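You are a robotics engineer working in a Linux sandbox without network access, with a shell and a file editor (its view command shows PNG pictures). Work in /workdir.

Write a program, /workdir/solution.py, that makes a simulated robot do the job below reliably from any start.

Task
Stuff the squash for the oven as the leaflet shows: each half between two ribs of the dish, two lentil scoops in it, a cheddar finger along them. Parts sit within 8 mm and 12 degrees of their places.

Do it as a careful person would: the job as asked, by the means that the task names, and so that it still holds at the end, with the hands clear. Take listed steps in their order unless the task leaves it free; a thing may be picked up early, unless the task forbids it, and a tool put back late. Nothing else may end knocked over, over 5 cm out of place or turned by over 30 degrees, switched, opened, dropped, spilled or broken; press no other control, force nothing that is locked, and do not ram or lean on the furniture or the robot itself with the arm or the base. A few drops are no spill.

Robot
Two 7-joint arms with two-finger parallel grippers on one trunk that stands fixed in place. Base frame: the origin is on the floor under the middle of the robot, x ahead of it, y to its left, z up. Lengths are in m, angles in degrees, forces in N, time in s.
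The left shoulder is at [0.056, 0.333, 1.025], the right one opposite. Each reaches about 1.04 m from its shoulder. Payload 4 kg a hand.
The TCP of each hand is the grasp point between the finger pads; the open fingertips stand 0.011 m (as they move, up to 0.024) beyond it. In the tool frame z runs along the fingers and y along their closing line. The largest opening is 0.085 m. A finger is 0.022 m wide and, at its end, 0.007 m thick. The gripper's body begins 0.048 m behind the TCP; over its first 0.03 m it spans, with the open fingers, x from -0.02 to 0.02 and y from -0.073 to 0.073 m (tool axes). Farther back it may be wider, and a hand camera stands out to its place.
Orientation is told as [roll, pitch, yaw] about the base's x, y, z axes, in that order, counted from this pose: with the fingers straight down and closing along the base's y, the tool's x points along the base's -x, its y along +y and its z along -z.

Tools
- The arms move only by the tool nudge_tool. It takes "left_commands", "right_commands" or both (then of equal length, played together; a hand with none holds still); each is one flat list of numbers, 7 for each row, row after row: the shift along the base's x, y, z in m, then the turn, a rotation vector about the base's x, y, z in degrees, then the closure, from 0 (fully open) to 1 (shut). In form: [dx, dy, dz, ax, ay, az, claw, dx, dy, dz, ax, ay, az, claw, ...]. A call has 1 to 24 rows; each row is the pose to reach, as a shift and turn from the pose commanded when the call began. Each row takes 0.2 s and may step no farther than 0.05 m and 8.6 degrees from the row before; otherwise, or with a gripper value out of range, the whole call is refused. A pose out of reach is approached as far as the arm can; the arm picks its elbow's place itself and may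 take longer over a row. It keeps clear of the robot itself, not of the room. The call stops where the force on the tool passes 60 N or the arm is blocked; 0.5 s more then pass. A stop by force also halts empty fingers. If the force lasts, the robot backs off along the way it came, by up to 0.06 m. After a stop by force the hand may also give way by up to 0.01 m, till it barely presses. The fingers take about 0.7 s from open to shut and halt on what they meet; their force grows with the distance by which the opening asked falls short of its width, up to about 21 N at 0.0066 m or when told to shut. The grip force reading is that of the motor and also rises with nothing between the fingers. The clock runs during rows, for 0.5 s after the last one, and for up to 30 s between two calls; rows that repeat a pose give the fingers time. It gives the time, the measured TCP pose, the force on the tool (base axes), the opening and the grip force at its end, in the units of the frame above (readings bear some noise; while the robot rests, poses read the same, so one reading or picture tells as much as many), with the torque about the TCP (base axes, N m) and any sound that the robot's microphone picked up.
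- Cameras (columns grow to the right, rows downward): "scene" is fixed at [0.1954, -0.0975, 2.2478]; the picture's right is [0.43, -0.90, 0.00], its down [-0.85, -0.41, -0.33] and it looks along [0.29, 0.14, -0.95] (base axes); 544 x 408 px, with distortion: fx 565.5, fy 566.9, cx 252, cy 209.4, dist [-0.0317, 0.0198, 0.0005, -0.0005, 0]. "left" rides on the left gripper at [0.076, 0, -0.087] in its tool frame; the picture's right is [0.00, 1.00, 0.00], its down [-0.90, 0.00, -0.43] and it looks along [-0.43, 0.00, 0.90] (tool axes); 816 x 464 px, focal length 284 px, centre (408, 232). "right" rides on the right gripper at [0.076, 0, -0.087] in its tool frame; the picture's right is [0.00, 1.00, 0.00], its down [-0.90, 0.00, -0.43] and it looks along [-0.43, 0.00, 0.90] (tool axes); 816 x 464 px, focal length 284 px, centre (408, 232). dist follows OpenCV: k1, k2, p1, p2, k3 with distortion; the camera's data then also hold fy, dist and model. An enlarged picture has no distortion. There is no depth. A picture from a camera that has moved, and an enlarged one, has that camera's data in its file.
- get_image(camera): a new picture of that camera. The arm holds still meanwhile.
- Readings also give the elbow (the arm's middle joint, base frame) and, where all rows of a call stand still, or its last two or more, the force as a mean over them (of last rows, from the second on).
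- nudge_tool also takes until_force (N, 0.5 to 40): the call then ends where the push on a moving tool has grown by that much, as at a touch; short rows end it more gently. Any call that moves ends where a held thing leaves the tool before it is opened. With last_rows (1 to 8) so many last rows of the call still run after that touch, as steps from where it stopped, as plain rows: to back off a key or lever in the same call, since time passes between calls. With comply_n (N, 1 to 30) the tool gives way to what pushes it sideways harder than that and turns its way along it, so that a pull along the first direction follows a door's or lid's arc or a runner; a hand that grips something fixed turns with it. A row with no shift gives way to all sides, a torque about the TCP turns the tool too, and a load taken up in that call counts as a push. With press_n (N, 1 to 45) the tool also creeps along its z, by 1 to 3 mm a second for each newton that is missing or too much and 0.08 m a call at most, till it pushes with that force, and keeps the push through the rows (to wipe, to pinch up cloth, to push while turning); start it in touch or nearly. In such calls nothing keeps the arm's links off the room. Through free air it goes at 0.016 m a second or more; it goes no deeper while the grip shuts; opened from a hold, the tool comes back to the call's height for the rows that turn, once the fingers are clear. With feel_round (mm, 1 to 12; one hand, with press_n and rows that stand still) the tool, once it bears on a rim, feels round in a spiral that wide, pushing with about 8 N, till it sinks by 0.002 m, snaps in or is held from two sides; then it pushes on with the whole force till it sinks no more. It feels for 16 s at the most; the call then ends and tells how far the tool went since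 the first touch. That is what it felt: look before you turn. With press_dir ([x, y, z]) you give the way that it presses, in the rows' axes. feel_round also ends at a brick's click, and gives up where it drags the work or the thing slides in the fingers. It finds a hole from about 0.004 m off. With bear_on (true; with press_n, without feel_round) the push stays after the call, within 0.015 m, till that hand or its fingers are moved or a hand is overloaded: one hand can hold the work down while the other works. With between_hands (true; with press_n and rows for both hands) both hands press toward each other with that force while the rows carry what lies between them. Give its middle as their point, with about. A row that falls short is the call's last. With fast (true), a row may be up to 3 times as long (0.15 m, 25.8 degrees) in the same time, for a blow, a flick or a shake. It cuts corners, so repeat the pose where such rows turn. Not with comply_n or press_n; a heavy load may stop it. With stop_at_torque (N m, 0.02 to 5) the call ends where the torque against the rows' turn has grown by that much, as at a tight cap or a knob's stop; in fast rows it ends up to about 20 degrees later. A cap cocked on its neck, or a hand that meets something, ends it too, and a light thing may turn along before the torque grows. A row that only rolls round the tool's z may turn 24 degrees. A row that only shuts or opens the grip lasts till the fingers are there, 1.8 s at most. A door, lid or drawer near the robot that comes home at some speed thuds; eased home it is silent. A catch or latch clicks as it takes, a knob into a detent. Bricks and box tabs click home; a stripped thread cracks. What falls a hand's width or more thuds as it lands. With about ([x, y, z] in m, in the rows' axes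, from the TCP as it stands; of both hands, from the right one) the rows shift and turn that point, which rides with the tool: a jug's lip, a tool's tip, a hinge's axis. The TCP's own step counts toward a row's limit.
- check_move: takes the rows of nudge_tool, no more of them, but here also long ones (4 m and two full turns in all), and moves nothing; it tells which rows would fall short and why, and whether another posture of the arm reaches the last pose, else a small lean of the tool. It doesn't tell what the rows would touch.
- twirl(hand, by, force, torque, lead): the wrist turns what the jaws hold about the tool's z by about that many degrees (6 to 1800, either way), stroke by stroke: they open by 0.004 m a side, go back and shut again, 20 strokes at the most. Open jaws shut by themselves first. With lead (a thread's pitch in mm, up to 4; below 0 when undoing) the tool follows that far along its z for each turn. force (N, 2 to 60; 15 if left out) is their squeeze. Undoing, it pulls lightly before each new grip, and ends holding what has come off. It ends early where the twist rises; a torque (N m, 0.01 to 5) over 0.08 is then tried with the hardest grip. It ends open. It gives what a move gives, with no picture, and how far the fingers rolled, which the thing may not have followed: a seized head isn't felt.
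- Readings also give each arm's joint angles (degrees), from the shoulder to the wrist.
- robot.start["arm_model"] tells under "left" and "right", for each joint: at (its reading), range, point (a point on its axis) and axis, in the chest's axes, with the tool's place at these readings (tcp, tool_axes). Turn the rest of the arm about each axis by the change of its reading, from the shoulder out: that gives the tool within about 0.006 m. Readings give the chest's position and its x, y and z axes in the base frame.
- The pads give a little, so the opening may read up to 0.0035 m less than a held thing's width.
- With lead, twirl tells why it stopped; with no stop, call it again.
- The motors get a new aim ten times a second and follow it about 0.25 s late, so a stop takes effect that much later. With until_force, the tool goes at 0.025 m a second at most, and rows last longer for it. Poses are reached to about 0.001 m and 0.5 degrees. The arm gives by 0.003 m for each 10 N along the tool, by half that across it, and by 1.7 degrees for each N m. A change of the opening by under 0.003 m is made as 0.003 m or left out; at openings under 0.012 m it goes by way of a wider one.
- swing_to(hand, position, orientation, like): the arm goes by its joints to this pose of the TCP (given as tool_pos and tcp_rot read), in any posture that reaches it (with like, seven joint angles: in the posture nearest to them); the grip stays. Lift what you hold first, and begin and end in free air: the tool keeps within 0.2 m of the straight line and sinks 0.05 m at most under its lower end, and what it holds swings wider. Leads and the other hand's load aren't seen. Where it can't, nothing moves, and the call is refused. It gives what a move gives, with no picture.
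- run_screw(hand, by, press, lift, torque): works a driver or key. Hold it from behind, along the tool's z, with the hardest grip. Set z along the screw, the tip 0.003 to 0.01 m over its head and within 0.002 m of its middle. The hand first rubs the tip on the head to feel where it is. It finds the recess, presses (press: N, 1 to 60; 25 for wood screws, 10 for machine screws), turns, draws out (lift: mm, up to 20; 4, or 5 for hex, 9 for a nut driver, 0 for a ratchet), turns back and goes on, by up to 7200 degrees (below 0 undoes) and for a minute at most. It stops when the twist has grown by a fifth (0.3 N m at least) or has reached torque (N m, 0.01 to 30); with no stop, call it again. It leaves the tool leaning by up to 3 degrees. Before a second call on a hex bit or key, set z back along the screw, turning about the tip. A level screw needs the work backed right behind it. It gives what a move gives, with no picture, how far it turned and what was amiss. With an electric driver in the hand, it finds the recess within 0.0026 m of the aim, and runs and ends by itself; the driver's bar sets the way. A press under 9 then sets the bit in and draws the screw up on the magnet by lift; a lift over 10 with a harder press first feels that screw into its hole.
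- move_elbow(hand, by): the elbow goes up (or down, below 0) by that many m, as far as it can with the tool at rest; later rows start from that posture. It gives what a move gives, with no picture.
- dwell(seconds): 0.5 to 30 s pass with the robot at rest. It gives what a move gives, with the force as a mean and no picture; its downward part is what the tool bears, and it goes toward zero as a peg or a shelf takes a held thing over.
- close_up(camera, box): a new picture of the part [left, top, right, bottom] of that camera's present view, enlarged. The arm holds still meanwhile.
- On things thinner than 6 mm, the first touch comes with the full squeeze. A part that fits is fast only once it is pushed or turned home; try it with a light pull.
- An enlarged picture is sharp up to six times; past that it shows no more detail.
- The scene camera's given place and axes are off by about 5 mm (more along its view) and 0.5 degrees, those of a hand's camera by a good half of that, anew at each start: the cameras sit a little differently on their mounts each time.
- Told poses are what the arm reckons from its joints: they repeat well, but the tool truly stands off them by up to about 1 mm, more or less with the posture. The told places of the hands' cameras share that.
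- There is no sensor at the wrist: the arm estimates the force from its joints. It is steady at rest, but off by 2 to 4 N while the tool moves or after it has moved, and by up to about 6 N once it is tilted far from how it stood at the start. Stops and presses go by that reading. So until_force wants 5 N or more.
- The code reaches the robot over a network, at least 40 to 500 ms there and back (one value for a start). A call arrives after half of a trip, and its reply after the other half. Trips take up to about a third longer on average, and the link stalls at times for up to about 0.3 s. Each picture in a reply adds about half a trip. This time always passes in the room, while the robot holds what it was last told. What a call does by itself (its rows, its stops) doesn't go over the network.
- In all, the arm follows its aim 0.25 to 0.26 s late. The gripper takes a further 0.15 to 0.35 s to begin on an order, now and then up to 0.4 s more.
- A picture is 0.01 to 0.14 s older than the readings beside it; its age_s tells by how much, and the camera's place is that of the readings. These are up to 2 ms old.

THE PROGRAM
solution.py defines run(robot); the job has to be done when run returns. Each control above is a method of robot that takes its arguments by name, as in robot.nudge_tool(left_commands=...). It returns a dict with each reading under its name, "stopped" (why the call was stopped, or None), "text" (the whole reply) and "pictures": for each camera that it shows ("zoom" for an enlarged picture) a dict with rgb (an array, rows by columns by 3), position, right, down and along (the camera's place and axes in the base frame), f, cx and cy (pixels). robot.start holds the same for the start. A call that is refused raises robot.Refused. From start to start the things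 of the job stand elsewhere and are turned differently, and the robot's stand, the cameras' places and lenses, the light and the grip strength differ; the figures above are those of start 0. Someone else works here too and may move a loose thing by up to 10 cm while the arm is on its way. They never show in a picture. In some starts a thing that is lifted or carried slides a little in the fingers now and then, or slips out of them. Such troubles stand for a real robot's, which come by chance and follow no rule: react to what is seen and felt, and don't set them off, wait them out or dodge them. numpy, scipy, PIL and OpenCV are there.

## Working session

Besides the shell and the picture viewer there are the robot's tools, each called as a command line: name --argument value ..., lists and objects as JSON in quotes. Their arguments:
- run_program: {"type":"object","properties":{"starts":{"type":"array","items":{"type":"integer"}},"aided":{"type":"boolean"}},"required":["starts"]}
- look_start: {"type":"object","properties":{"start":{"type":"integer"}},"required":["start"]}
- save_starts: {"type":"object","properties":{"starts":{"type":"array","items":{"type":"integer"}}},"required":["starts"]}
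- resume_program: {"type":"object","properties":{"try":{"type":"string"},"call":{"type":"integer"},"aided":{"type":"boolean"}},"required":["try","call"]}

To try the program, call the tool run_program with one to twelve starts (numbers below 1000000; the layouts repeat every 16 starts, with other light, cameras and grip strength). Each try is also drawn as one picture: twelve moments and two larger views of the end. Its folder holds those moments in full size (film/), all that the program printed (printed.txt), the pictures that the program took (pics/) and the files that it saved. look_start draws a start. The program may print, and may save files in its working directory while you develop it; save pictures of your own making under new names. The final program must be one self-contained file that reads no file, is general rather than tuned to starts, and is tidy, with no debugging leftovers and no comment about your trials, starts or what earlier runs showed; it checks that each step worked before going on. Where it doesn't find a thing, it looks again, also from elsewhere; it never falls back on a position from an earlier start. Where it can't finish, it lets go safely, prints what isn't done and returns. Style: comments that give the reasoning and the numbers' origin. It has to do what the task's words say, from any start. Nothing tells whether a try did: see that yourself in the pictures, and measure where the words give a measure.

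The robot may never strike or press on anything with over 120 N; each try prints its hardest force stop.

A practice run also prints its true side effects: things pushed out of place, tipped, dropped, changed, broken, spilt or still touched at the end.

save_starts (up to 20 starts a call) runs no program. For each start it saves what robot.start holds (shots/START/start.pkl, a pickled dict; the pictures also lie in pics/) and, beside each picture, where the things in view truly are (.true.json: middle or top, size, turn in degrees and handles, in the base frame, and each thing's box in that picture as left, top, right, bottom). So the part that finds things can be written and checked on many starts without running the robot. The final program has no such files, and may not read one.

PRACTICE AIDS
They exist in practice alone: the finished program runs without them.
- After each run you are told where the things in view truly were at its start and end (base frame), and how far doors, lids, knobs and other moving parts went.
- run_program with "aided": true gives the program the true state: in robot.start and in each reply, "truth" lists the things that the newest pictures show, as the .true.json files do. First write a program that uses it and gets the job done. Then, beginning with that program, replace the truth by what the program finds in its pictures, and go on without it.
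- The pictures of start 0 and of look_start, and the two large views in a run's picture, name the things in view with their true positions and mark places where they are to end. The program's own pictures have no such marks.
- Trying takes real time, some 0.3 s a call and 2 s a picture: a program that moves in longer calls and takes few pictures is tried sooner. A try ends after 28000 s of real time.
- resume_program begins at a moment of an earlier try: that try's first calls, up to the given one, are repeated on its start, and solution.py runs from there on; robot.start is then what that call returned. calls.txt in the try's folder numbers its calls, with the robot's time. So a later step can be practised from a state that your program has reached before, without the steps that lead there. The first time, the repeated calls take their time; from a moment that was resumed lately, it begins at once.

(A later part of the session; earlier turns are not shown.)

```bash
cd /workdir && ls && ls dev runs && wc -l dev/main.py dev/log.py && sed -n 1,330p dev/main.py
```

```text
dev
pics
runs
shots
solution.py
start0
dev:
data.py
e1.py
e2.py
e3.py
e4.py
log.py
main.py
mot.py
per.py
per_old.py
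scatter.py
t1.py
t2.py
t3.py
t4.py
util.py

runs:
002_start15
003_start15
004_start9
005_start4
006_start0
006_start1
006_start2
006_start3
006_start5
006_start6
007_start1
008_start1
008_start5
009_start1
010_start1
011_start15
012_start0
012_start1
013_start1
013_start3
  703 dev/main.py
   41 dev/log.py
  744 total
from dataclasses import dataclass, replace
from itertools import combinations

import cv2
import numpy as np
from scipy.spatial.transform import Rotation as Rot

UP = np.array([0.0, 0.0, 1.0])


def note(*words):
    pass


def turn(degrees):
    return Rot.from_euler('z', degrees, degrees=True)


def fold(degrees):
    return (degrees + 90) % 180 - 90


def ramp(value, low, high):
    return np.clip((value - low) / (high - low), 0, 1)


def oval(a, b, z, power=2.0):
    t = np.linspace(0, 2 * np.pi, 48, endpoint=False)
    r = (abs(np.cos(t)) ** power + abs(np.sin(t)) ** power) ** (-1 / power)
    return np.c_[a * r * np.cos(t), b * r * np.sin(t), np.full(len(t), z)]


def oblong(a, b, z, corner):
    t = np.radians([90 * quarter + d for quarter in range(4) for d in (1, 23, 45, 67, 89)])
    c, s = np.cos(t), np.sin(t)
    return np.c_[np.sign(c) * (a - corner) + corner * c, np.sign(s) * (b - corner) + corner * s,
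                 np.full(len(t), z)]


@dataclass(eq=False)
class Kind:
    name: str
    bodies: list
    footprint: tuple = ()
    height: float = 0.0
    seat: float = 0.0
    width: float = 0.0
    ask: float = 0.0
    low: float = 0.0
    ahead: float = 0.0
    leans: tuple = ()


DISH = Kind('dish', [[oblong(0.0845, 0.1355, 0.026, 0.017)]], (0.085, 0.137, 0.018), 0.026)
HALF = Kind('squash half',
            [[oval(a, b, z, 2.7) for a, b, z in ((0.0615, 0.027, 0.031), (0.0615, 0.0272, 0.022),
                                                 (0.053, 0.019, 0.010), (0.042, 0.011, 0))]],
            (0.0625, 0.028, 0.026), 0.031, seat=0.005, width=0.056, ask=0.0533, low=0.012, ahead=0.0063,
            leans=(30, 38, 20))
SCOOP = Kind('lentil scoop',
             [[oval(r, r, z) for r, z in ((0.0163, 0.012), (0.011, 0), (0.0155, 0.005), (0.0157, 0.018),
                                          (0.013, 0.023), (0.009, 0.027))]],
             (0.016, 0.016, 0.016), 0.027, seat=0.017, width=0.031, ask=0.028, low=0.004, ahead=0.0045,
             leans=(30, 38, 20))
CHEDDAR = Kind('cheddar finger', [[oblong(0.0348, 0.0138, z, 0.001) for z in (0.010, 0)]],
               (0.035, 0.014, 0.001), 0.010, seat=0.044, width=0.028, ask=0.0256, low=0.0012, ahead=0.008,
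               leans=(18, 26, 34))
PADS = Kind('pads', [[oblong(0.011, 0.0188, side * y, 0.003)[:, [0, 2, 1]] + [0, 0, 0.011 - 0.0188]
                      for y in (0.0425, 0.0445)] for side in (1, -1)])
PARTS = (HALF, SCOOP, CHEDDAR)
SLOTS = (-0.0825, 0.0, 0.0825)


@dataclass(eq=False)
class Thing:
    kind: Kind
    pos: np.ndarray
    rot: Rot
    seen: float = 0.0
    match: float = 0.0

    @property
    def yaw(self):
        x = self.rot.apply([1, 0, 0])
        return fold(np.degrees(np.arctan2(x[1], x[0])))

    @property
    def tilt(self):
        return np.degrees(np.arccos(np.clip(self.rot.apply(UP)[2], -1, 1)))

    @property
    def top(self):
        return self.at(np.concatenate(self.kind.bodies[0] + [[self.kind.height * UP]]))[:, 2].max()

    def at(self, points):
        return self.pos + self.rot.apply(points)

    def local(self, points):
        return turn(-self.yaw).apply(points - self.pos)

    def off(self, other):
        return np.linalg.norm((self.pos - other.pos)[:2])

    def outside(self, points):
        a, b, corner = self.kind.footprint
        q = abs(self.local(points)[..., :2]) - [a - corner, b - corner]
        return np.linalg.norm(np.maximum(q, 0), axis=-1) + np.minimum(q.max(-1), 0) - corner

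    def room(self, points):
        beside = self.outside(points)
        if self.kind is DISH:
            beside = np.maximum(beside, np.minimum(-beside - 0.008, 3 * (points[:, 2] - self.pos[2] - 0.005)))
        return np.maximum(beside, 3 * (points[:, 2] - self.top)).min()


def finger_tip(gap):
    return 0.011 + np.sqrt(0.0575 ** 2 - (0.037 - (0.085 - gap) / 2) ** 2) - 0.044


def gripper_blocks(gap):
    g, t = gap / 2, finger_tip(gap)
    pad = [(0.011, g, t), (0.011, g + 0.007, t), (0.011, g, t - 0.038), (0.011, g + 0.013, t - 0.038),
           (0.008, g + 0.011, t - 0.008)]
    link = [(0.019, g + 0.001, t - 0.046), (0.012, g + 0.02, t - 0.036), (0.018, g + 0.04, t - 0.066),
            (0.02, 0.07, -0.085), (0.02, 0.008, -0.085)]
    palm = [(0.022, 0, -0.054), (0.022, 0.035, -0.054), (0.038, 0, -0.08), (0.038, 0.045, -0.08)]
    return [np.array([(sx * x, sy * y, z) for x, y, z in block for sx in (1, -1)])
            for block in (pad, link, palm) for sy in (1, -1)]


def gripper_points(*gaps):
    return np.array([a + share * (b - a) for gap in gaps for block in gripper_blocks(gap)[:4]
                     for a, b in combinations(block, 2) for share in (0, 0.25, 0.5, 0.75, 1)])


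def white_of(rgb):
    px = cv2.GaussianBlur(rgb.astype(np.float32), (0, 0), 1.5).reshape(-1, 3)
    high, low = px.max(1), px.min(1)
    px = px[(high < 245) & (high > 100) & (low > 0.7 * high)]
    if len(px) < 500:
        return np.full(3, 190.0)
    blue = px[:, 2] / px[:, 1]
    cloth = px[(blue >= np.percentile(blue, 70)) & (px[:, 1] >= np.percentile(px[:, 1], 30))]
    return np.median(cloth / cloth[:, 1:2], 0) * np.percentile(px[:, 1], 75)


class View:
    def __init__(self, picture, origin, white, blocks=()):
        self.origin = origin
        self.axes = np.array([picture['right'], picture['down'], picture['along']], float)
        self.f = picture['f']
        self.centre = np.array([picture['cx'], picture['cy']]) - 0.5
        self.rgb = cv2.GaussianBlur(picture['rgb'].astype(np.float32), (0, 0), 0.9) / np.float32(white)
        r, g, b = np.moveaxis(self.rgb, -1, 0)
        chroma = r - b
        hue = (g - b) / np.maximum(chroma, 0.02)
        rich = chroma + chroma / np.maximum(r, 0.02)
        coloured, yellow = ramp(chroma, 0.12, 0.22), ramp(hue, 0.48, 0.58)
        cheese = ramp(chroma, 0.15, 0.25) * ramp(hue, 0.58, 0.68) * ramp(rich, 1.12, 0.9) * ramp(g, 0.25, 0.45)
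        self.maps = {
            HALF: coloured * yellow * ramp(hue, 0.92, 0.84) * ramp(rich, 0.85, 1.1),
            SCOOP: coloured * (1 - yellow) * ramp(hue, 0.08, 0.18) * ramp(rich - 2.2 * hue, -0.12, 0.15),
            CHEDDAR: cv2.morphologyEx(cheese, cv2.MORPH_OPEN, np.ones((3, 3), np.uint8)),
            DISH: ramp(1 - (r + b) / (2 * g + 0.001), -0.025, 0.02) * ramp(g, 0.3, 0.45) * ramp(chroma, 0.3, 0.2),
            PADS: ramp(chroma, 0.2, 0.12) * ramp(g, 0.42, 0.28),
        }
        self.clear = np.ones(r.shape, np.float32)
        for block in blocks:
            cv2.fillConvexPoly(self.clear, cv2.convexHull(self.project(block).astype(np.int32)), 0)

    def depth(self, points):
        return np.maximum((points - self.origin) @ self.axes[2], 0.005)

    def project(self, points):
        return self.centre + self.f * ((points - self.origin) @ self.axes[:2].T) / self.depth(points)[..., None]


def sample(image, uv):
    uv = uv.astype(np.float32)
    return cv2.remap(image, uv[..., 0], uv[..., 1], cv2.INTER_LINEAR)


def outline(view, points, count=90):
    uv = view.project(points)
    loop = cv2.convexHull(uv.astype(np.float32), returnPoints=False).ravel()
    loop = np.r_[loop, loop[0]]
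    steps = np.diff(uv[loop], axis=0)
    lengths = np.linalg.norm(steps, axis=1) + 1e-9
    way = np.r_[0, np.cumsum(lengths)]
    marks = (np.arange(count) + 0.5) * way[-1] / count
    side = np.searchsorted(way, marks) - 1
    share = ((marks - way[side]) / lengths[side])[:, None]
    spots = points[loop[side]] * (1 - share) + points[loop[side + 1]] * share
    return spots, steps[side][:, ::-1] * [1, -1] / lengths[side, None]


def edges(view, kind, points, reach):
    spots, normals = outline(view, points)
    pixel = view.depth(spots) / view.f
    span = np.clip(reach / pixel.mean(), 2, 40)
    offsets = np.arange(-int(2 * span) - 6, int(2 * span) + 7) * 0.5
    middle = len(offsets) // 2
    uv = view.project(spots)[:, None] + offsets[:, None] * normals[:, None]
    own, rgb, clear = sample(view.maps[kind], uv), sample(view.rgb, uv), sample(view.clear, uv)
    step = (own[:, :-12] + own[:, 2:-10] - own[:, 10:-2] - own[:, 12:]) / 2 * clear[:, :-12] * clear[:, 12:]
    sharp = np.linalg.norm(rgb[:, 5:-7] - rgb[:, 7:-5], axis=2)
    offsets = offsets[6:-6]
    score = np.maximum(step, 0) * sharp * np.exp(-0.5 * (offsets / span) ** 2)
    best = score.argmax(1)
    near = (abs(offsets - offsets[best, None]) < 1.1) * score ** 2
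    miss = (near @ offsets) / (near.sum(1) + 1e-12) * pixel
    weight = ramp(step[np.arange(len(best)), best], 0.15, 0.6)
    ray = (uv[:, middle] - view.centre) / view.f
    push = np.c_[normals, -(normals * ray).sum(1)] @ view.axes
    return spots, push, miss, weight, clear[:, middle - 6:middle + 7].min(1) > 0.5, pixel


def fit(start, views, height=0.0003, tilt=0.1, reach=0.008):
    thing = replace(start)
    spin = 0.1 if thing.kind in (SCOOP, PADS) else 30
    stiffness = 1 / np.r_[0.03, 0.03, height, np.radians([tilt, tilt, spin])] ** 2
    bodies = [np.concatenate(rings) for rings in thing.kind.bodies]
    for reach in np.geomspace(reach, 0.002, 6):
        found = [edges(view, thing.kind, thing.at(body), reach) for view in views for body in bodies]
        spots, push, miss, weight, visible, pixel = (np.concatenate(part) for part in zip(*found))
        rows = np.c_[push, np.cross(spots - thing.pos, push)]
        moved = np.r_[thing.pos - start.pos, (thing.rot * start.rot.inv()).as_rotvec()]
        change = np.zeros(6)
        for _ in range(3):
            w = weight / (1 + ((miss - rows @ change) / (0.35 * reach)) ** 2) / (2 * pixel) ** 2
            change = np.linalg.solve((rows.T * w) @ rows + np.diag(stiffness), (rows.T * w) @ miss - stiffness * moved)
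        thing.pos, thing.rot = thing.pos + change[:3], Rot.from_rotvec(change[3:]) * thing.rot
    on_edge = weight * (abs(miss - rows @ change) < 0.001 + 0.7 * pixel)
    thing.seen, thing.match = visible.mean(), on_edge[visible].sum() / max(visible.sum(), 1)
    return thing


def candidates(view, kind, level, middle, extent, yaws, cell=0.002):
    ring = kind.bodies[0][0]
    xs, ys = (m + np.arange(-e, e, cell) for m, e in zip(middle, extent))
    grid = np.stack(np.meshgrid(xs, ys, [level + ring[0, 2]], indexing='ij'), -1)[:, :, 0]
    plan = sample(view.maps[kind] * view.clear, view.project(grid))
    radius = int(np.linalg.norm(ring[:, :2], axis=1).max() / cell) + 6
    disc = cv2.getStructuringElement(cv2.MORPH_ELLIPSE, (9, 9))
    scores = []
    for yaw in yaws:
        body = np.zeros((2 * radius + 1,) * 2, np.uint8)
        corners = turn(yaw).apply(ring)[:, 1::-1] / cell + radius
        cv2.fillConvexPoly(body, np.round(corners * 16).astype(np.int32), 1, shift=4)
        inner, outer = body - cv2.erode(body, disc), cv2.dilate(body, disc) - body
        template = np.float32(inner / inner.sum() - outer / outer.sum())
        scores.append(cv2.filter2D(plan, -1, template, borderType=cv2.BORDER_CONSTANT))
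    best, which = np.max(scores, 0), np.argmax(scores, 0)
    found = []
    while best.max() > 0.35 and len(found) < 12:
        i, j = np.unravel_index(best.argmax(), best.shape)
        found.append(Thing(kind, np.array([xs[i], ys[j], level]), turn(yaws[which[i, j]])))
        cv2.circle(best, (int(j), int(i)), int(1.5 * min(kind.footprint[:2]) / cell), 0, -1)
    return found


def distinct(things):
    kept = []
    for thing in things:
        if not any(other.kind is thing.kind and other.outside(thing.pos) < 0.004 for other in kept):
            kept.append(thing)
    return kept


DOWN = Rot.from_matrix(np.diag([-1.0, 1.0, -1.0]))


def attitude(heading, lean):
    return turn(heading + 180) * Rot.from_euler('y', lean, degrees=True) * DOWN


class Hand:
    def __init__(self, robot, side):
        self.robot, self.side, self.reply = robot, side, robot.start
        self.sign = 1 if side == 'left' else -1
        self.pos, self.rot = self.measured()
        self.opening, self.resting = 0.085, False
        self.mount, self.white = np.array([0.076, 0, -0.087]), None

    def reading(self, name):
        return self.reply[f'{self.side}_{name}']

    def measured(self):
        return (np.array(self.reading('tool_pos'), float),
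                Rot.from_euler('xyz', self.reading('tcp_rot'), degrees=True) * DOWN)

    def play(self, poses, **options):
        for first in range(0, len(poses), 24):
            part = poses[first:first + 24]
            rows = [float(value) for pos, rot in part for value in
                    (*(pos - self.pos), *(rot * self.rot.inv()).as_rotvec(degrees=True), 1 - self.opening / 0.085)]
            self.reply = self.robot.nudge_tool(**{f'{self.side}_commands': rows}, **options)
            if self.reply['stopped']:
                note('stopped', self.side, self.reply['stopped'], self.reading('wrist_force'))
                self.pos, self.rot = self.measured()
                return False
            self.pos, self.rot = part[-1]
        return True

    def move(self, *waypoints, step=0.035, **options):
        self.resting = False
        poses = [(self.pos, self.rot)]
        for pos, rot in waypoints:
            start, start_rot = poses[-1]
            shift, swing = np.asarray(pos) - start, (rot * start_rot.inv()).as_rotvec()
            count = int(np.ceil(max(np.linalg.norm(shift) / step, np.degrees(np.linalg.norm(swing)) / 6.5)))
            poses += [(start + shift * i / count, Rot.from_rotvec(swing * i / count) * start_rot)
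                      for i in range(1, count + 1)]
        if not self.play(poses[1:] + poses[-1:], **options):
            return False
        pos, rot = self.measured()
        return np.linalg.norm(pos - self.pos) < 0.004 and np.degrees((rot * self.rot.inv()).magnitude()) < 3

    def travel(self, pos, rot, height):
        here = (np.r_[self.pos[:2], max(self.pos[2], height)], self.rot)
        return self.move(here, (np.r_[pos[:2], max(pos[2], height)], rot), (pos, rot))

    def grip(self, opening):
        self.opening = opening
        return self.play([(self.pos, self.rot)] * 3)

    def holds(self):
        return self.reading('finger_force') > 0.8 and self.reading('finger_gap') > self.opening + 0.0004

    def reaches(self, pos, rot):
```

```bash
cd /workdir && sed -n 330,800p dev/main.py; cat dev/log.py; cat dev/util.py dev/data.py
```

```text
    def reaches(self, pos, rot):
        return np.linalg.norm(pos - rot.apply([0, 0, 0.3095]) - [0.06, self.sign * 0.333, 1.025]) < 0.72

    def flip(self):
        axis = self.robot.start['arm_model'][self.side]['axis'][6]
        quarter = turn(-90 * np.copysign(1, self.reading('joint angles')[6] * axis[2]))
        self.move((self.pos, quarter * self.rot), (self.pos, quarter * quarter * self.rot))

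    def rest(self, height):
        if not self.resting:
            self.travel(np.array([0.42, self.sign * 0.52, 1.02]), attitude(0, 20), height)
            self.resting = True

    def picture(self):
        return self.robot.get_image(camera=self.side)['pictures'][self.side]

    def view(self, picture, masked=True):
        pos, rot = self.measured()
        blocks = [pos + rot.apply(block) for block in gripper_blocks(min(self.reading('finger_gap'), 0.085))]
        return View(picture, pos + rot.apply(self.mount), self.white, blocks if masked else ())

    def look(self):
        return self.view(self.picture())

    def calibrate(self):
        picture = self.picture()
        self.white = white_of(picture['rgb'])
        view, (pos, rot) = self.view(picture, masked=False), self.measured()
        guesses = [Thing(PADS, pos + rot.apply([x, 0, z]), rot) for x in (-0.004, 0.004) for z in (-0.008, 0, 0.008)]
        pads = max((fit(guess, [view], height=0.03) for guess in guesses), key=lambda thing: thing.match)
        pads = fit(pads, [view], height=0.03, reach=0.002)
        error = rot.inv().apply(pads.pos - pos)
        note('calibrate', self.side, error, pads.match, self.white.round())
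        if pads.match < 0.4 or np.linalg.norm(error) > 0.02:
            return False
        self.mount = self.mount - error
        return True


@dataclass
class Grasp:
    hand: Hand
    heading: float
    lean: float
    low: float
    opening: float

    def pose(self, kind, pos, heading=None):
        heading = self.heading if heading is None else heading
        rot = attitude(heading, self.lean)
        corner = pos + self.low * UP - turn(heading).apply([kind.ahead, 0, 0])
        return corner - rot.apply([-0.011, 0, finger_tip(kind.width)]), rot


class Cook:
    def __init__(self, robot):
        self.left, self.right = Hand(robot, 'left'), Hand(robot, 'right')
        self.hand = self.left
        self.level, self.levels = 0.76, []
        self.dish = self.area = None
        self.things = []

    @property
    def safe_height(self):
        return self.level + 0.10

    def use(self, hand):
        (self.right if hand is self.left else self.left).rest(self.safe_height)
        self.hand = hand
        return hand

    def prepare(self):
        for hand in (self.right, self.left):
            hand.flip()
        for hand in (self.right, self.left):
            self.use(hand)
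            for x, y in ((0.44, 0.12), (0.40, 0.04), (0.44, 0.3)):
                hand.travel(np.array([x, hand.sign * y, 1.05]), attitude(0, 30), self.safe_height)
                if hand.calibrate():
                    break

    def locate_dish(self, view, search=True):
        if self.dish is not None:
            dish = fit(replace(self.dish, pos=np.r_[self.dish.pos[:2], self.level]), [view])
            if dish.match > 0.55 and dish.seen > 0.3:
                self.dish = dish
                return True
            note('dish not where it was', dish)
        if not search:
            return False
        guesses = candidates(view, DISH, self.level, [0.66, view.origin[1]], [0.26, 0.5], np.arange(-90, 90, 4))
        found = [fit(guess, [view], height=0.01, reach=0.012) for guess in guesses[:4]]
        note('dish search', *found)
        found = [dish for dish in found if dish.match > 0.55 and dish.seen > 0.6]
        if found:
            self.dish = max(found, key=lambda dish: dish.match)
            if self.area is None:
                self.area, self.level = replace(self.dish), self.dish.pos[2]
        return bool(found)

    def search_dish(self):
        for x, y in ((0.44, 0.12), (0.44, -0.12), (0.52, 0.3), (0.52, -0.3), (0.36, 0.0)):
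            hand = self.use(self.left if y > 0 else self.right)
            hand.opening = 0.085
            hand.travel(np.array([x, y, 1.05]), attitude(0, 30), self.safe_height)
            if self.locate_dish(hand.look()):
                return True
        return False

    def in_dish(self, thing):
        return self.dish.outside(thing.pos) < 0

    def find(self, view, middle, extent):
        found = []
        for kind in PARTS:
            yaws = [0] if kind is SCOOP else np.arange(-90, 90, 10)
            for inside in (False, True):
                if inside and self.dish.outside(middle) > max(extent):
                    continue
                for guess in candidates(view, kind, self.level + inside * kind.seat, middle, extent, yaws):
                    x, y, _ = self.area.local(guess.pos)
                    if self.in_dish(guess) != inside or not (-0.22 < x < 0.17 and abs(y) < 0.52):
                        continue
                    thing = fit(guess, [view])
                    if thing.match < 0.8 and kind is not SCOOP:
                        loose = fit(fit(guess, [view], 0.02, 20, 0.015), [view], 0.02, 20)
                        thing = loose if loose.match > thing.match + 0.15 else thing
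                    if thing.match > 0.55 and thing.seen > 0.45:
                        found.append(thing)
        return distinct(sorted(found, key=lambda thing: -thing.match * thing.seen))

    def update(self, view, middle, extent):
        found = self.find(view, middle, extent)
        self.things = distinct(found + self.things)
        return found

    def overlook(self, hand, pos, back, height):
        self.use(hand).opening = 0.085
        hand.travel(np.r_[pos[0] - back, pos[1], self.level + height], attitude(0, 30), self.safe_height)
        return hand.look()

    def inspect_dish(self):
        for _ in range(2):
            before = self.dish
            view = self.overlook(self.hand, before.pos, 0.085, 0.15)
            if self.locate_dish(view, search=False):
                found = [t for t in self.find(view, self.dish.pos, [0.14, 0.19]) if self.dish.outside(t.pos) < 0.01]
                hidden = [t for t in self.things if t.kind is SCOOP and
                          any(c.kind is CHEDDAR and c.outside(t.pos) < 0 for c in found)]
                self.things = distinct(hidden + found + [t for t in self.things if before.outside(t.pos) >= 0.01])
                note('inspect', *self.things)
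                return True
            if not self.search_dish():
                break
        return False

    def survey(self):
        if not self.inspect_dish():
            return False
        self.things = [t for t in self.things if self.dish.outside(t.pos) < 0.01]
        found = []
        for hand in sorted((self.left, self.right), key=lambda hand: hand is not self.hand):
            middle = self.area.at([0, hand.sign * 0.25, 0])
            view = self.overlook(hand, middle, 0.15, 0.2)
            found += [t for t in self.find(view, middle, [0.26, 0.3]) if self.dish.outside(t.pos) >= 0.005]
        self.things = distinct(self.things + sorted(found, key=lambda thing: -thing.match * thing.seen))
        note('survey', *self.things)
        return True

    def places(self, kind):
        seats = [Thing(HALF, self.dish.at([0, y, HALF.seat]), turn(self.dish.yaw)) for y in SLOTS]
        if kind is HALF:
            return seats
        halves = [self.occupant(seat) or seat for seat in seats]
        return [Thing(kind, np.r_[half.pos[:2], self.level + kind.seat] + turn(half.yaw).apply([x, 0, 0]), turn(half.yaw))
                for half in halves for x in ((-0.018, 0.018) if kind is SCOOP else (0,))]

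    def occupant(self, place):
        for thing in self.things:
            if thing.kind is place.kind and thing.off(place) < (0.006 if place.kind is SCOOP else 0.005):
                if thing.kind is SCOOP or abs(fold(thing.yaw - place.yaw)) < 8 and thing.tilt < 8:
                    return thing
        return None

    def open_places(self, kind):
        return [place for place in self.places(kind) if self.occupant(place) is None]

    def room(self, points, obstacles):
        points = points[points[:, 2] < self.level + 0.09]
        behind = 0.115 + 0.25 * (points[:, 2] - self.level) - self.area.local(points)[:, 0]
        return min([behind.min()] + [obstacle.room(points) for obstacle in obstacles])

    def plan(self, thing, place):
        kind = thing.kind
        obstacles = [self.dish] + [t for t in self.things if t is not thing and t.off(thing) < 0.2]
        if kind is SCOOP:
            headings = np.arange(-90, 91, 15)
        else:
            headings = [h for h in thing.yaw + np.array([-180, 0, 180]) if abs(h) <= 105]
        spares = (0.014, 0.009, 0.006)
        shapes = {spare: gripper_points(kind.width + spare) for spare in spares}
        options = []
        for hand in (self.left, self.right):
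            for heading in headings:
                for rank, lean in enumerate(kind.leans):
                    for spare in spares:
                        for lift in (0, 0.004, 0.008, 0.012, 0.017):
                            cost = (abs(heading) / 90 + 0.3 * (heading * hand.sign > 0) + 0.6 * rank + 200 * lift
                                    + 150 * (spares[0] - spare) + 10 * max(0, -hand.sign * (thing.pos[1] - self.area.pos[1]))
                                    + 0.2 * (hand is not self.hand))
                            if kind.low + lift < kind.height - 0.004:
                                options.append((cost, Grasp(hand, heading, lean, kind.low + lift, kind.width + spare), spare))
        best, least = None, np.inf
        for cost, grasp, spare in sorted(options, key=lambda option: option[0]):
            if cost >= least:
                break
            pos, rot = grasp.pose(kind, thing.pos)
            if not (grasp.hand.reaches(pos, rot) and grasp.hand.reaches(*grasp.pose(kind, place.pos, place.yaw))):
                continue
            room = self.room(pos + rot.apply(shapes[spare]), obstacles)
            cost += 1000 * max(0, 0.004 - room)
            if room > -0.001 and cost < least:
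                best, least = grasp, cost
        return best

    def next_job(self, kind):
        places = sorted(self.open_places(kind), key=lambda p: self.dish.local(p.pos) @ [0.1, 1, 0])
        placed = [self.occupant(place) for place in self.places(kind)]
        free = sorted((t for t in self.things if t.kind is kind and t not in placed), key=lambda t: -t.match)
        free = sorted(free[:len(places)], key=lambda t: self.dish.local(t.pos)[1])
        pairs = sorted(zip(free, places), key=lambda pair: self.dish.outside(pair[0].pos))
        if pairs and self.in_dish(pairs[0][0]):
            pairs = [(t, min(places, key=t.off)) for t, _ in pairs if self.in_dish(t)]
        elif kind is not CHEDDAR:
            pairs = [(t, max(places, key=lambda p: (abs(self.dish.local(p.pos)[1] - self.dish.local(t.pos)[1]).round(2), p.pos[0])))
                     for t, _ in pairs]
        for thing, place in pairs:
            if self.plan(thing, place):
                return thing, place
        return None

    def pick(self, thing, place):
        kind = thing.kind
        for _ in range(3):
            grasp = self.plan(thing, place)
            if grasp is None:
                return None
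            hand = self.use(grasp.hand)
            hand.opening = grasp.opening
            pos, rot = grasp.pose(kind, thing.pos)
            height = max(self.safe_height, pos[2] + 0.06)
            if not hand.travel(np.r_[pos[:2], height] - turn(grasp.heading).apply([0.035, 0, 0]), rot, height):
                return None
            far = hand.look()
            seen = [t for t in self.update(far, thing.pos, [0.12, 0.12]) if t.kind is kind and t.off(thing) < 0.025]
            if not seen:
                note('gone', thing)
                return None
            thing = min(seen, key=thing.off)
            grasp = self.plan(thing, place)
            if grasp is None or grasp.hand is not hand:
                continue
            hand.opening = grasp.opening
            pos, rot = grasp.pose(kind, thing.pos)
            tops = [t.top for t in self.things + [self.dish] if t.outside(thing.pos) < 0.045]
            if not hand.travel(pos + (max(tops) + 0.012 - thing.pos[2] - grasp.low) * UP, rot, height):
                return None
            near = hand.look()
            both = fit(thing, [far, near], height=0.01)
            close = fit(thing, [near])
            note('poised', grasp, thing, 'both', both, 'close', close)
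            if both.match < 0.55 or both.off(thing) > 0.008:
                continue
            if abs(both.pos[2] - thing.pos[2]) > 0.005:
                close = both
            elif not self.in_dish(thing):
                self.levels.append(both.pos[2])
                self.level = close.pos[2] = np.median(self.levels)
            if kind is not SCOOP:
                grasp.heading += fold(close.yaw - grasp.heading)
            pos, rot = grasp.pose(kind, close.pos)
            hand.move((np.r_[pos[:2], hand.pos[2]], rot))
            if not hand.move((pos, rot), step=0.005, until_force=8) and hand.pos[2] > pos[2] + 0.003:
                continue
            pos = hand.pos
            self.things.remove(thing)
            hand.grip(kind.ask)
            note('grip', hand.reading('finger_gap'), hand.reading('finger_force'))
            if hand.holds():
                origin = Thing(kind, close.pos, turn(grasp.heading))
                return grasp, origin
            hand.grip(grasp.opening)
            return None
        return None

    def put(self, grasp, origin, place):
        hand, kind = grasp.hand, origin.kind
        offset, twist = hand.rot.inv().apply(origin.pos - hand.pos), hand.rot.inv() * origin.rot
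        rise = max(t.top for t in self.things + [self.dish]) + 0.011 - origin.pos[2]
        pos, rot = grasp.pose(kind, place.pos, place.yaw)
        height = hand.pos[2] + max(rise, 0.02)
        if not (hand.move((np.r_[hand.pos[:2], height], hand.rot), step=0.012) and hand.holds()
                and hand.move((np.r_[pos[:2], height], rot), step=0.025)):
            return False
        fingers = gripper_points(kind.width, kind.width + 0.009)
        for lowered in (False, True):
            if not hand.holds():
                return False
            view = hand.look()
            if kind is HALF:
                self.locate_dish(view, search=False)
            else:
                for i, t in enumerate(self.things):
                    if t.kind is HALF and t.outside(place.pos) < 0:
                        self.things[i] = fit(t, [view])
                        note('base', self.things[i])
            place = min(self.places(kind), key=place.off)
            pos, rot = hand.measured()
            expected = Thing(kind, pos + rot.apply(offset), rot * twist)
            held = fit(expected, [view])
            note('held', expected, held, 'free', fit(expected, [view], 0.01, 10 if kind is not SCOOP else 0.1), hand.reading('finger_gap'), hand.reading('finger_force'))
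            if held.match < 0.4:
                held = expected
            offset = rot.inv().apply(held.pos - pos)
            swing = turn(fold(place.yaw - held.yaw))
            pos, rot = place.pos + 0.001 * UP + swing.apply(hand.pos - held.pos), swing * hand.rot
            obstacles = [t for t in self.things if t.off(place) < 0.12] + [self.dish]
            while self.room(pos + rot.apply(fingers), obstacles) < 0.001 and pos[2] < height:
                pos = pos + 0.0005 * UP
            if lowered and np.linalg.norm(pos - hand.pos) < 0.0015:
                break
            if np.linalg.norm((pos - hand.pos)[:2]) > 0.002:
                hand.move((np.r_[pos[:2], max(pos[2], hand.pos[2])], rot), step=0.01)
            hand.move((pos, rot), step=0.005, until_force=8)
        hand.grip(kind.width + 0.009)
        height = self.safe_height + 0.01
        hand.move((np.r_[hand.pos[:2], height], hand.rot), (np.r_[hand.pos[:2] - [0.035, 0], height], attitude(place.yaw, 30)), step=0.02)
        view = hand.look()
        self.locate_dish(view, search=False)
        found = self.update(view, place.pos, [0.09, 0.05])
        place = min(self.places(kind), key=place.off)
        note('after', place, *found)
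        return self.occupant(place) is not None

    def work(self):
        self.prepare()
        if not (self.search_dish() and self.survey()):
            return
        fresh = True
        for _ in range(30):
            kind = next((kind for kind in PARTS if self.open_places(kind)), None)
            job = kind and self.next_job(kind)
            if job is None:
                if fresh:
                    return
                self.survey() if kind else self.inspect_dish()
                fresh = True
                continue
            thing, place = job
            picked = self.pick(thing, place)
            fresh = False
            if picked is None or not self.put(*picked, place):
                note('TROUBLE', thing)
                self.hand.move((self.hand.pos + 0.03 * UP, self.hand.rot))
                fresh = self.survey()


def run(robot):
    cook = Cook(robot)
    cook.work()
    for hand in (cook.hand, cook.left, cook.right):
        hand.rest(cook.safe_height)
    left = [f'{len(cook.open_places(kind))} x {kind.name}' for kind in PARTS if cook.open_places(kind)]
    print('Not in place: ' + ', '.join(left) if left else 'All three halves are stuffed.')


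# ---------------------------------------------------------------- development only
import pickle, time, traceback
_LOG = {'out': [], 'lines': [], 'n': 0, 't': 0}
def _fmt(w):
    if isinstance(w, Thing):
        s = '<%s %.1f %.1f %.1f y%.1f t%.0f m%.2f s%.2f' % (w.kind.name.split()[-1][:5], *(w.pos * 1000), w.yaw, w.tilt, w.match, w.seen)
        T = [t for t in _LOG.get('truth') or [] if w.kind.name.split()[-1] in t['name'] and 'plate' not in t['name']]
        if T:
            t = min(T, key=lambda t: np.linalg.norm(np.array(t['centre'][:2]) - w.pos[:2]))
            d = 1000 * (w.at(w.kind.height / 2 * UP) - [*t['centre'][:2], sum(t['foot_top_z']) / 2])
            s += ' err %.1f %.1f %.1f' % tuple(d) + ('' if w.kind is SCOOP else ' %.1f' % fold(w.yaw - t['yaw'] - 90)) + (' TILT%d' % t['tilt'] if t['tilt'] > 2 else '')
        return s + '>'
    if isinstance(w, Grasp): return '[%s h%.0f l%.0f low%.1f o%.0f]' % (w.hand.side, w.heading, w.lean, w.low * 1000, w.opening * 1000)
    if isinstance(w, np.ndarray): return str(np.round(w * (1000 if abs(w).max() < 2 else 1), 1))
    return ('%.4g' % w) if isinstance(w, float) else str(w)
def note(*words):
    _LOG['lines'].append('%d %.0fs ' % (_LOG['n'], _LOG['t']) + ' '.join(_fmt(w) for w in words))
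class _Log:
    def __init__(s, robot):
        s.r = robot; s.start = robot.start; s.Refused = robot.Refused
        _LOG['out'].append(dict({k: v for k, v in robot.start.items() if k != 'pictures'}, call='start', args={}))
    def __getattr__(s, k):
        f = getattr(s.r, k)
        def g(**kw):
            r = f(**kw); q = dict(r); q['call'] = k; q['args'] = kw; _LOG['out'].append(q)
            _LOG['n'] += 1; _LOG['t'] = r.get('time', _LOG['t'])
            if r.get('pictures'): _LOG['truth'] = r.get('truth')
            for key in r:
                if 'reach' in key or 'sound' in key or 'hear' in key or 'micro' in key: note('REPLY', key, r[key])
            return {a: b for a, b in r.items() if a != 'truth'}
        return g
_run = run
def run(robot):
    try: _run(_Log(robot))
    except Exception:
        note(traceback.format_exc()); print(traceback.format_exc()[-600:])
    finally:
        pickle.dump(_LOG['out'], open('out.pkl', 'wb')); open('log.txt', 'w').write('\n'.join(_LOG['lines']) + '\n')
        print('calls', _LOG['n'], 'time', _LOG['t'], 'troubles', sum('TROUBLE' in l for l in _LOG['lines']))
import numpy as np, cv2, json, pickle
from PIL import Image
def load(path):
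    d=json.load(open(path.replace('.png','.json')))
    d={k:(np.array(v,float) if isinstance(v,list) else v) for k,v in d.items()}
    d['rgb']=np.array(Image.open(path).convert('RGB'))
    return d
def proj(c,P):
    P=np.asarray(P,float)-c['position']
    z=P@c['along']; x=P@c['right']/z; y=P@c['down']/z
    if 'dist' in c:
        k1,k2,p1,p2,k3=c['dist']; r=x*x+y*y; s=1+k1*r+k2*r*r+k3*r**3
        x,y=x*s+2*p1*x*y+p2*(r+2*x*x), y*s+p1*(r+2*y*y)+2*p2*x*y
    return np.stack([c['cx']+c['f']*x,c['cy']+c.get('fy',c['f'])*y],-1)
def unproj(c,uv,z):
    uv=np.asarray(uv,float)
    d=c['along']+((uv[...,0]-c['cx'])/c['f'])[...,None]*c['right']+((uv[...,1]-c['cy'])/c['f'])[...,None]*c['down']
    return c['position']+d*((z-c['position'][2])/d[...,2])[...,None]
def rect(c,x0,y0,hx,hy,z,res=0.0002,grid=0.01):
    xs=x0+hx-np.arange(int(2*hx/res))*res; ys=y0+hy-np.arange(int(2*hy/res))*res
    X,Y=np.meshgrid(xs,ys,indexing='ij')
    uv=(proj(c,np.stack([X,Y,np.full_like(X,z)],-1))-0.5).astype(np.float32)
    im=cv2.remap(c['rgb'],uv[...,0],uv[...,1],cv2.INTER_CUBIC)
    if grid:
        o=im.copy()
        for k in range(-40,41):
            col=(0,255,255) if k==0 else (255,255,255)
            r=int(round((hx+k*grid)/res)); cc=int(round((hy+k*grid)/res))
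            cv2.line(o,(0,r),(im.shape[1],r),col,1); cv2.line(o,(cc,0),(cc,im.shape[0]),col,1)
        im=cv2.addWeighted(im,0.7,o,0.3,0)
    return im
def save(im,p='/tmp/a.png'): Image.fromarray(im).save(p)
def mosaic(ims,cols):
    h=max(i.shape[0] for i in ims); w=max(i.shape[1] for i in ims)
    rows=(len(ims)+cols-1)//cols
    W=np.zeros((h*rows,w*cols,3),np.uint8)
    for k,i in enumerate(ims):
        if i.ndim==2: i=np.dstack([i]*3)
        W[(k//cols)*h:(k//cols)*h+i.shape[0],(k%cols)*w:(k%cols)*w+i.shape[1]]=i
    return W
import sys; sys.path.insert(0,'/workdir/dev')
from util import *
from mot import *
def frames(path):
    """pictures with the readings that came before them"""
    o=pickle.load(open(path,'rb')); last=None; out=[]
    for r in o:
        if 'left_tool_pos' in r: last=r
        if r.get('pictures'):
            k,c=list(r['pictures'].items())[0]
            d=[np.linalg.norm(c['position']-np.array(last[s+'_tool_pos'])) for s in ('left','right')]
            side=('left','right')[int(np.argmin(d))]
            R=(Rot.from_euler('xyz',last[side+'_tcp_rot'],degrees=True)*DOWN).as_matrix()
            out.append(dict(tag=r.get('tag',''),zoom=k=='zoom',cam=c,side=side,p=np.array(last[side+'_tool_pos']),R=R,gap=last[side+'_finger_gap'],truth=r.get('truth')))
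    return out
```

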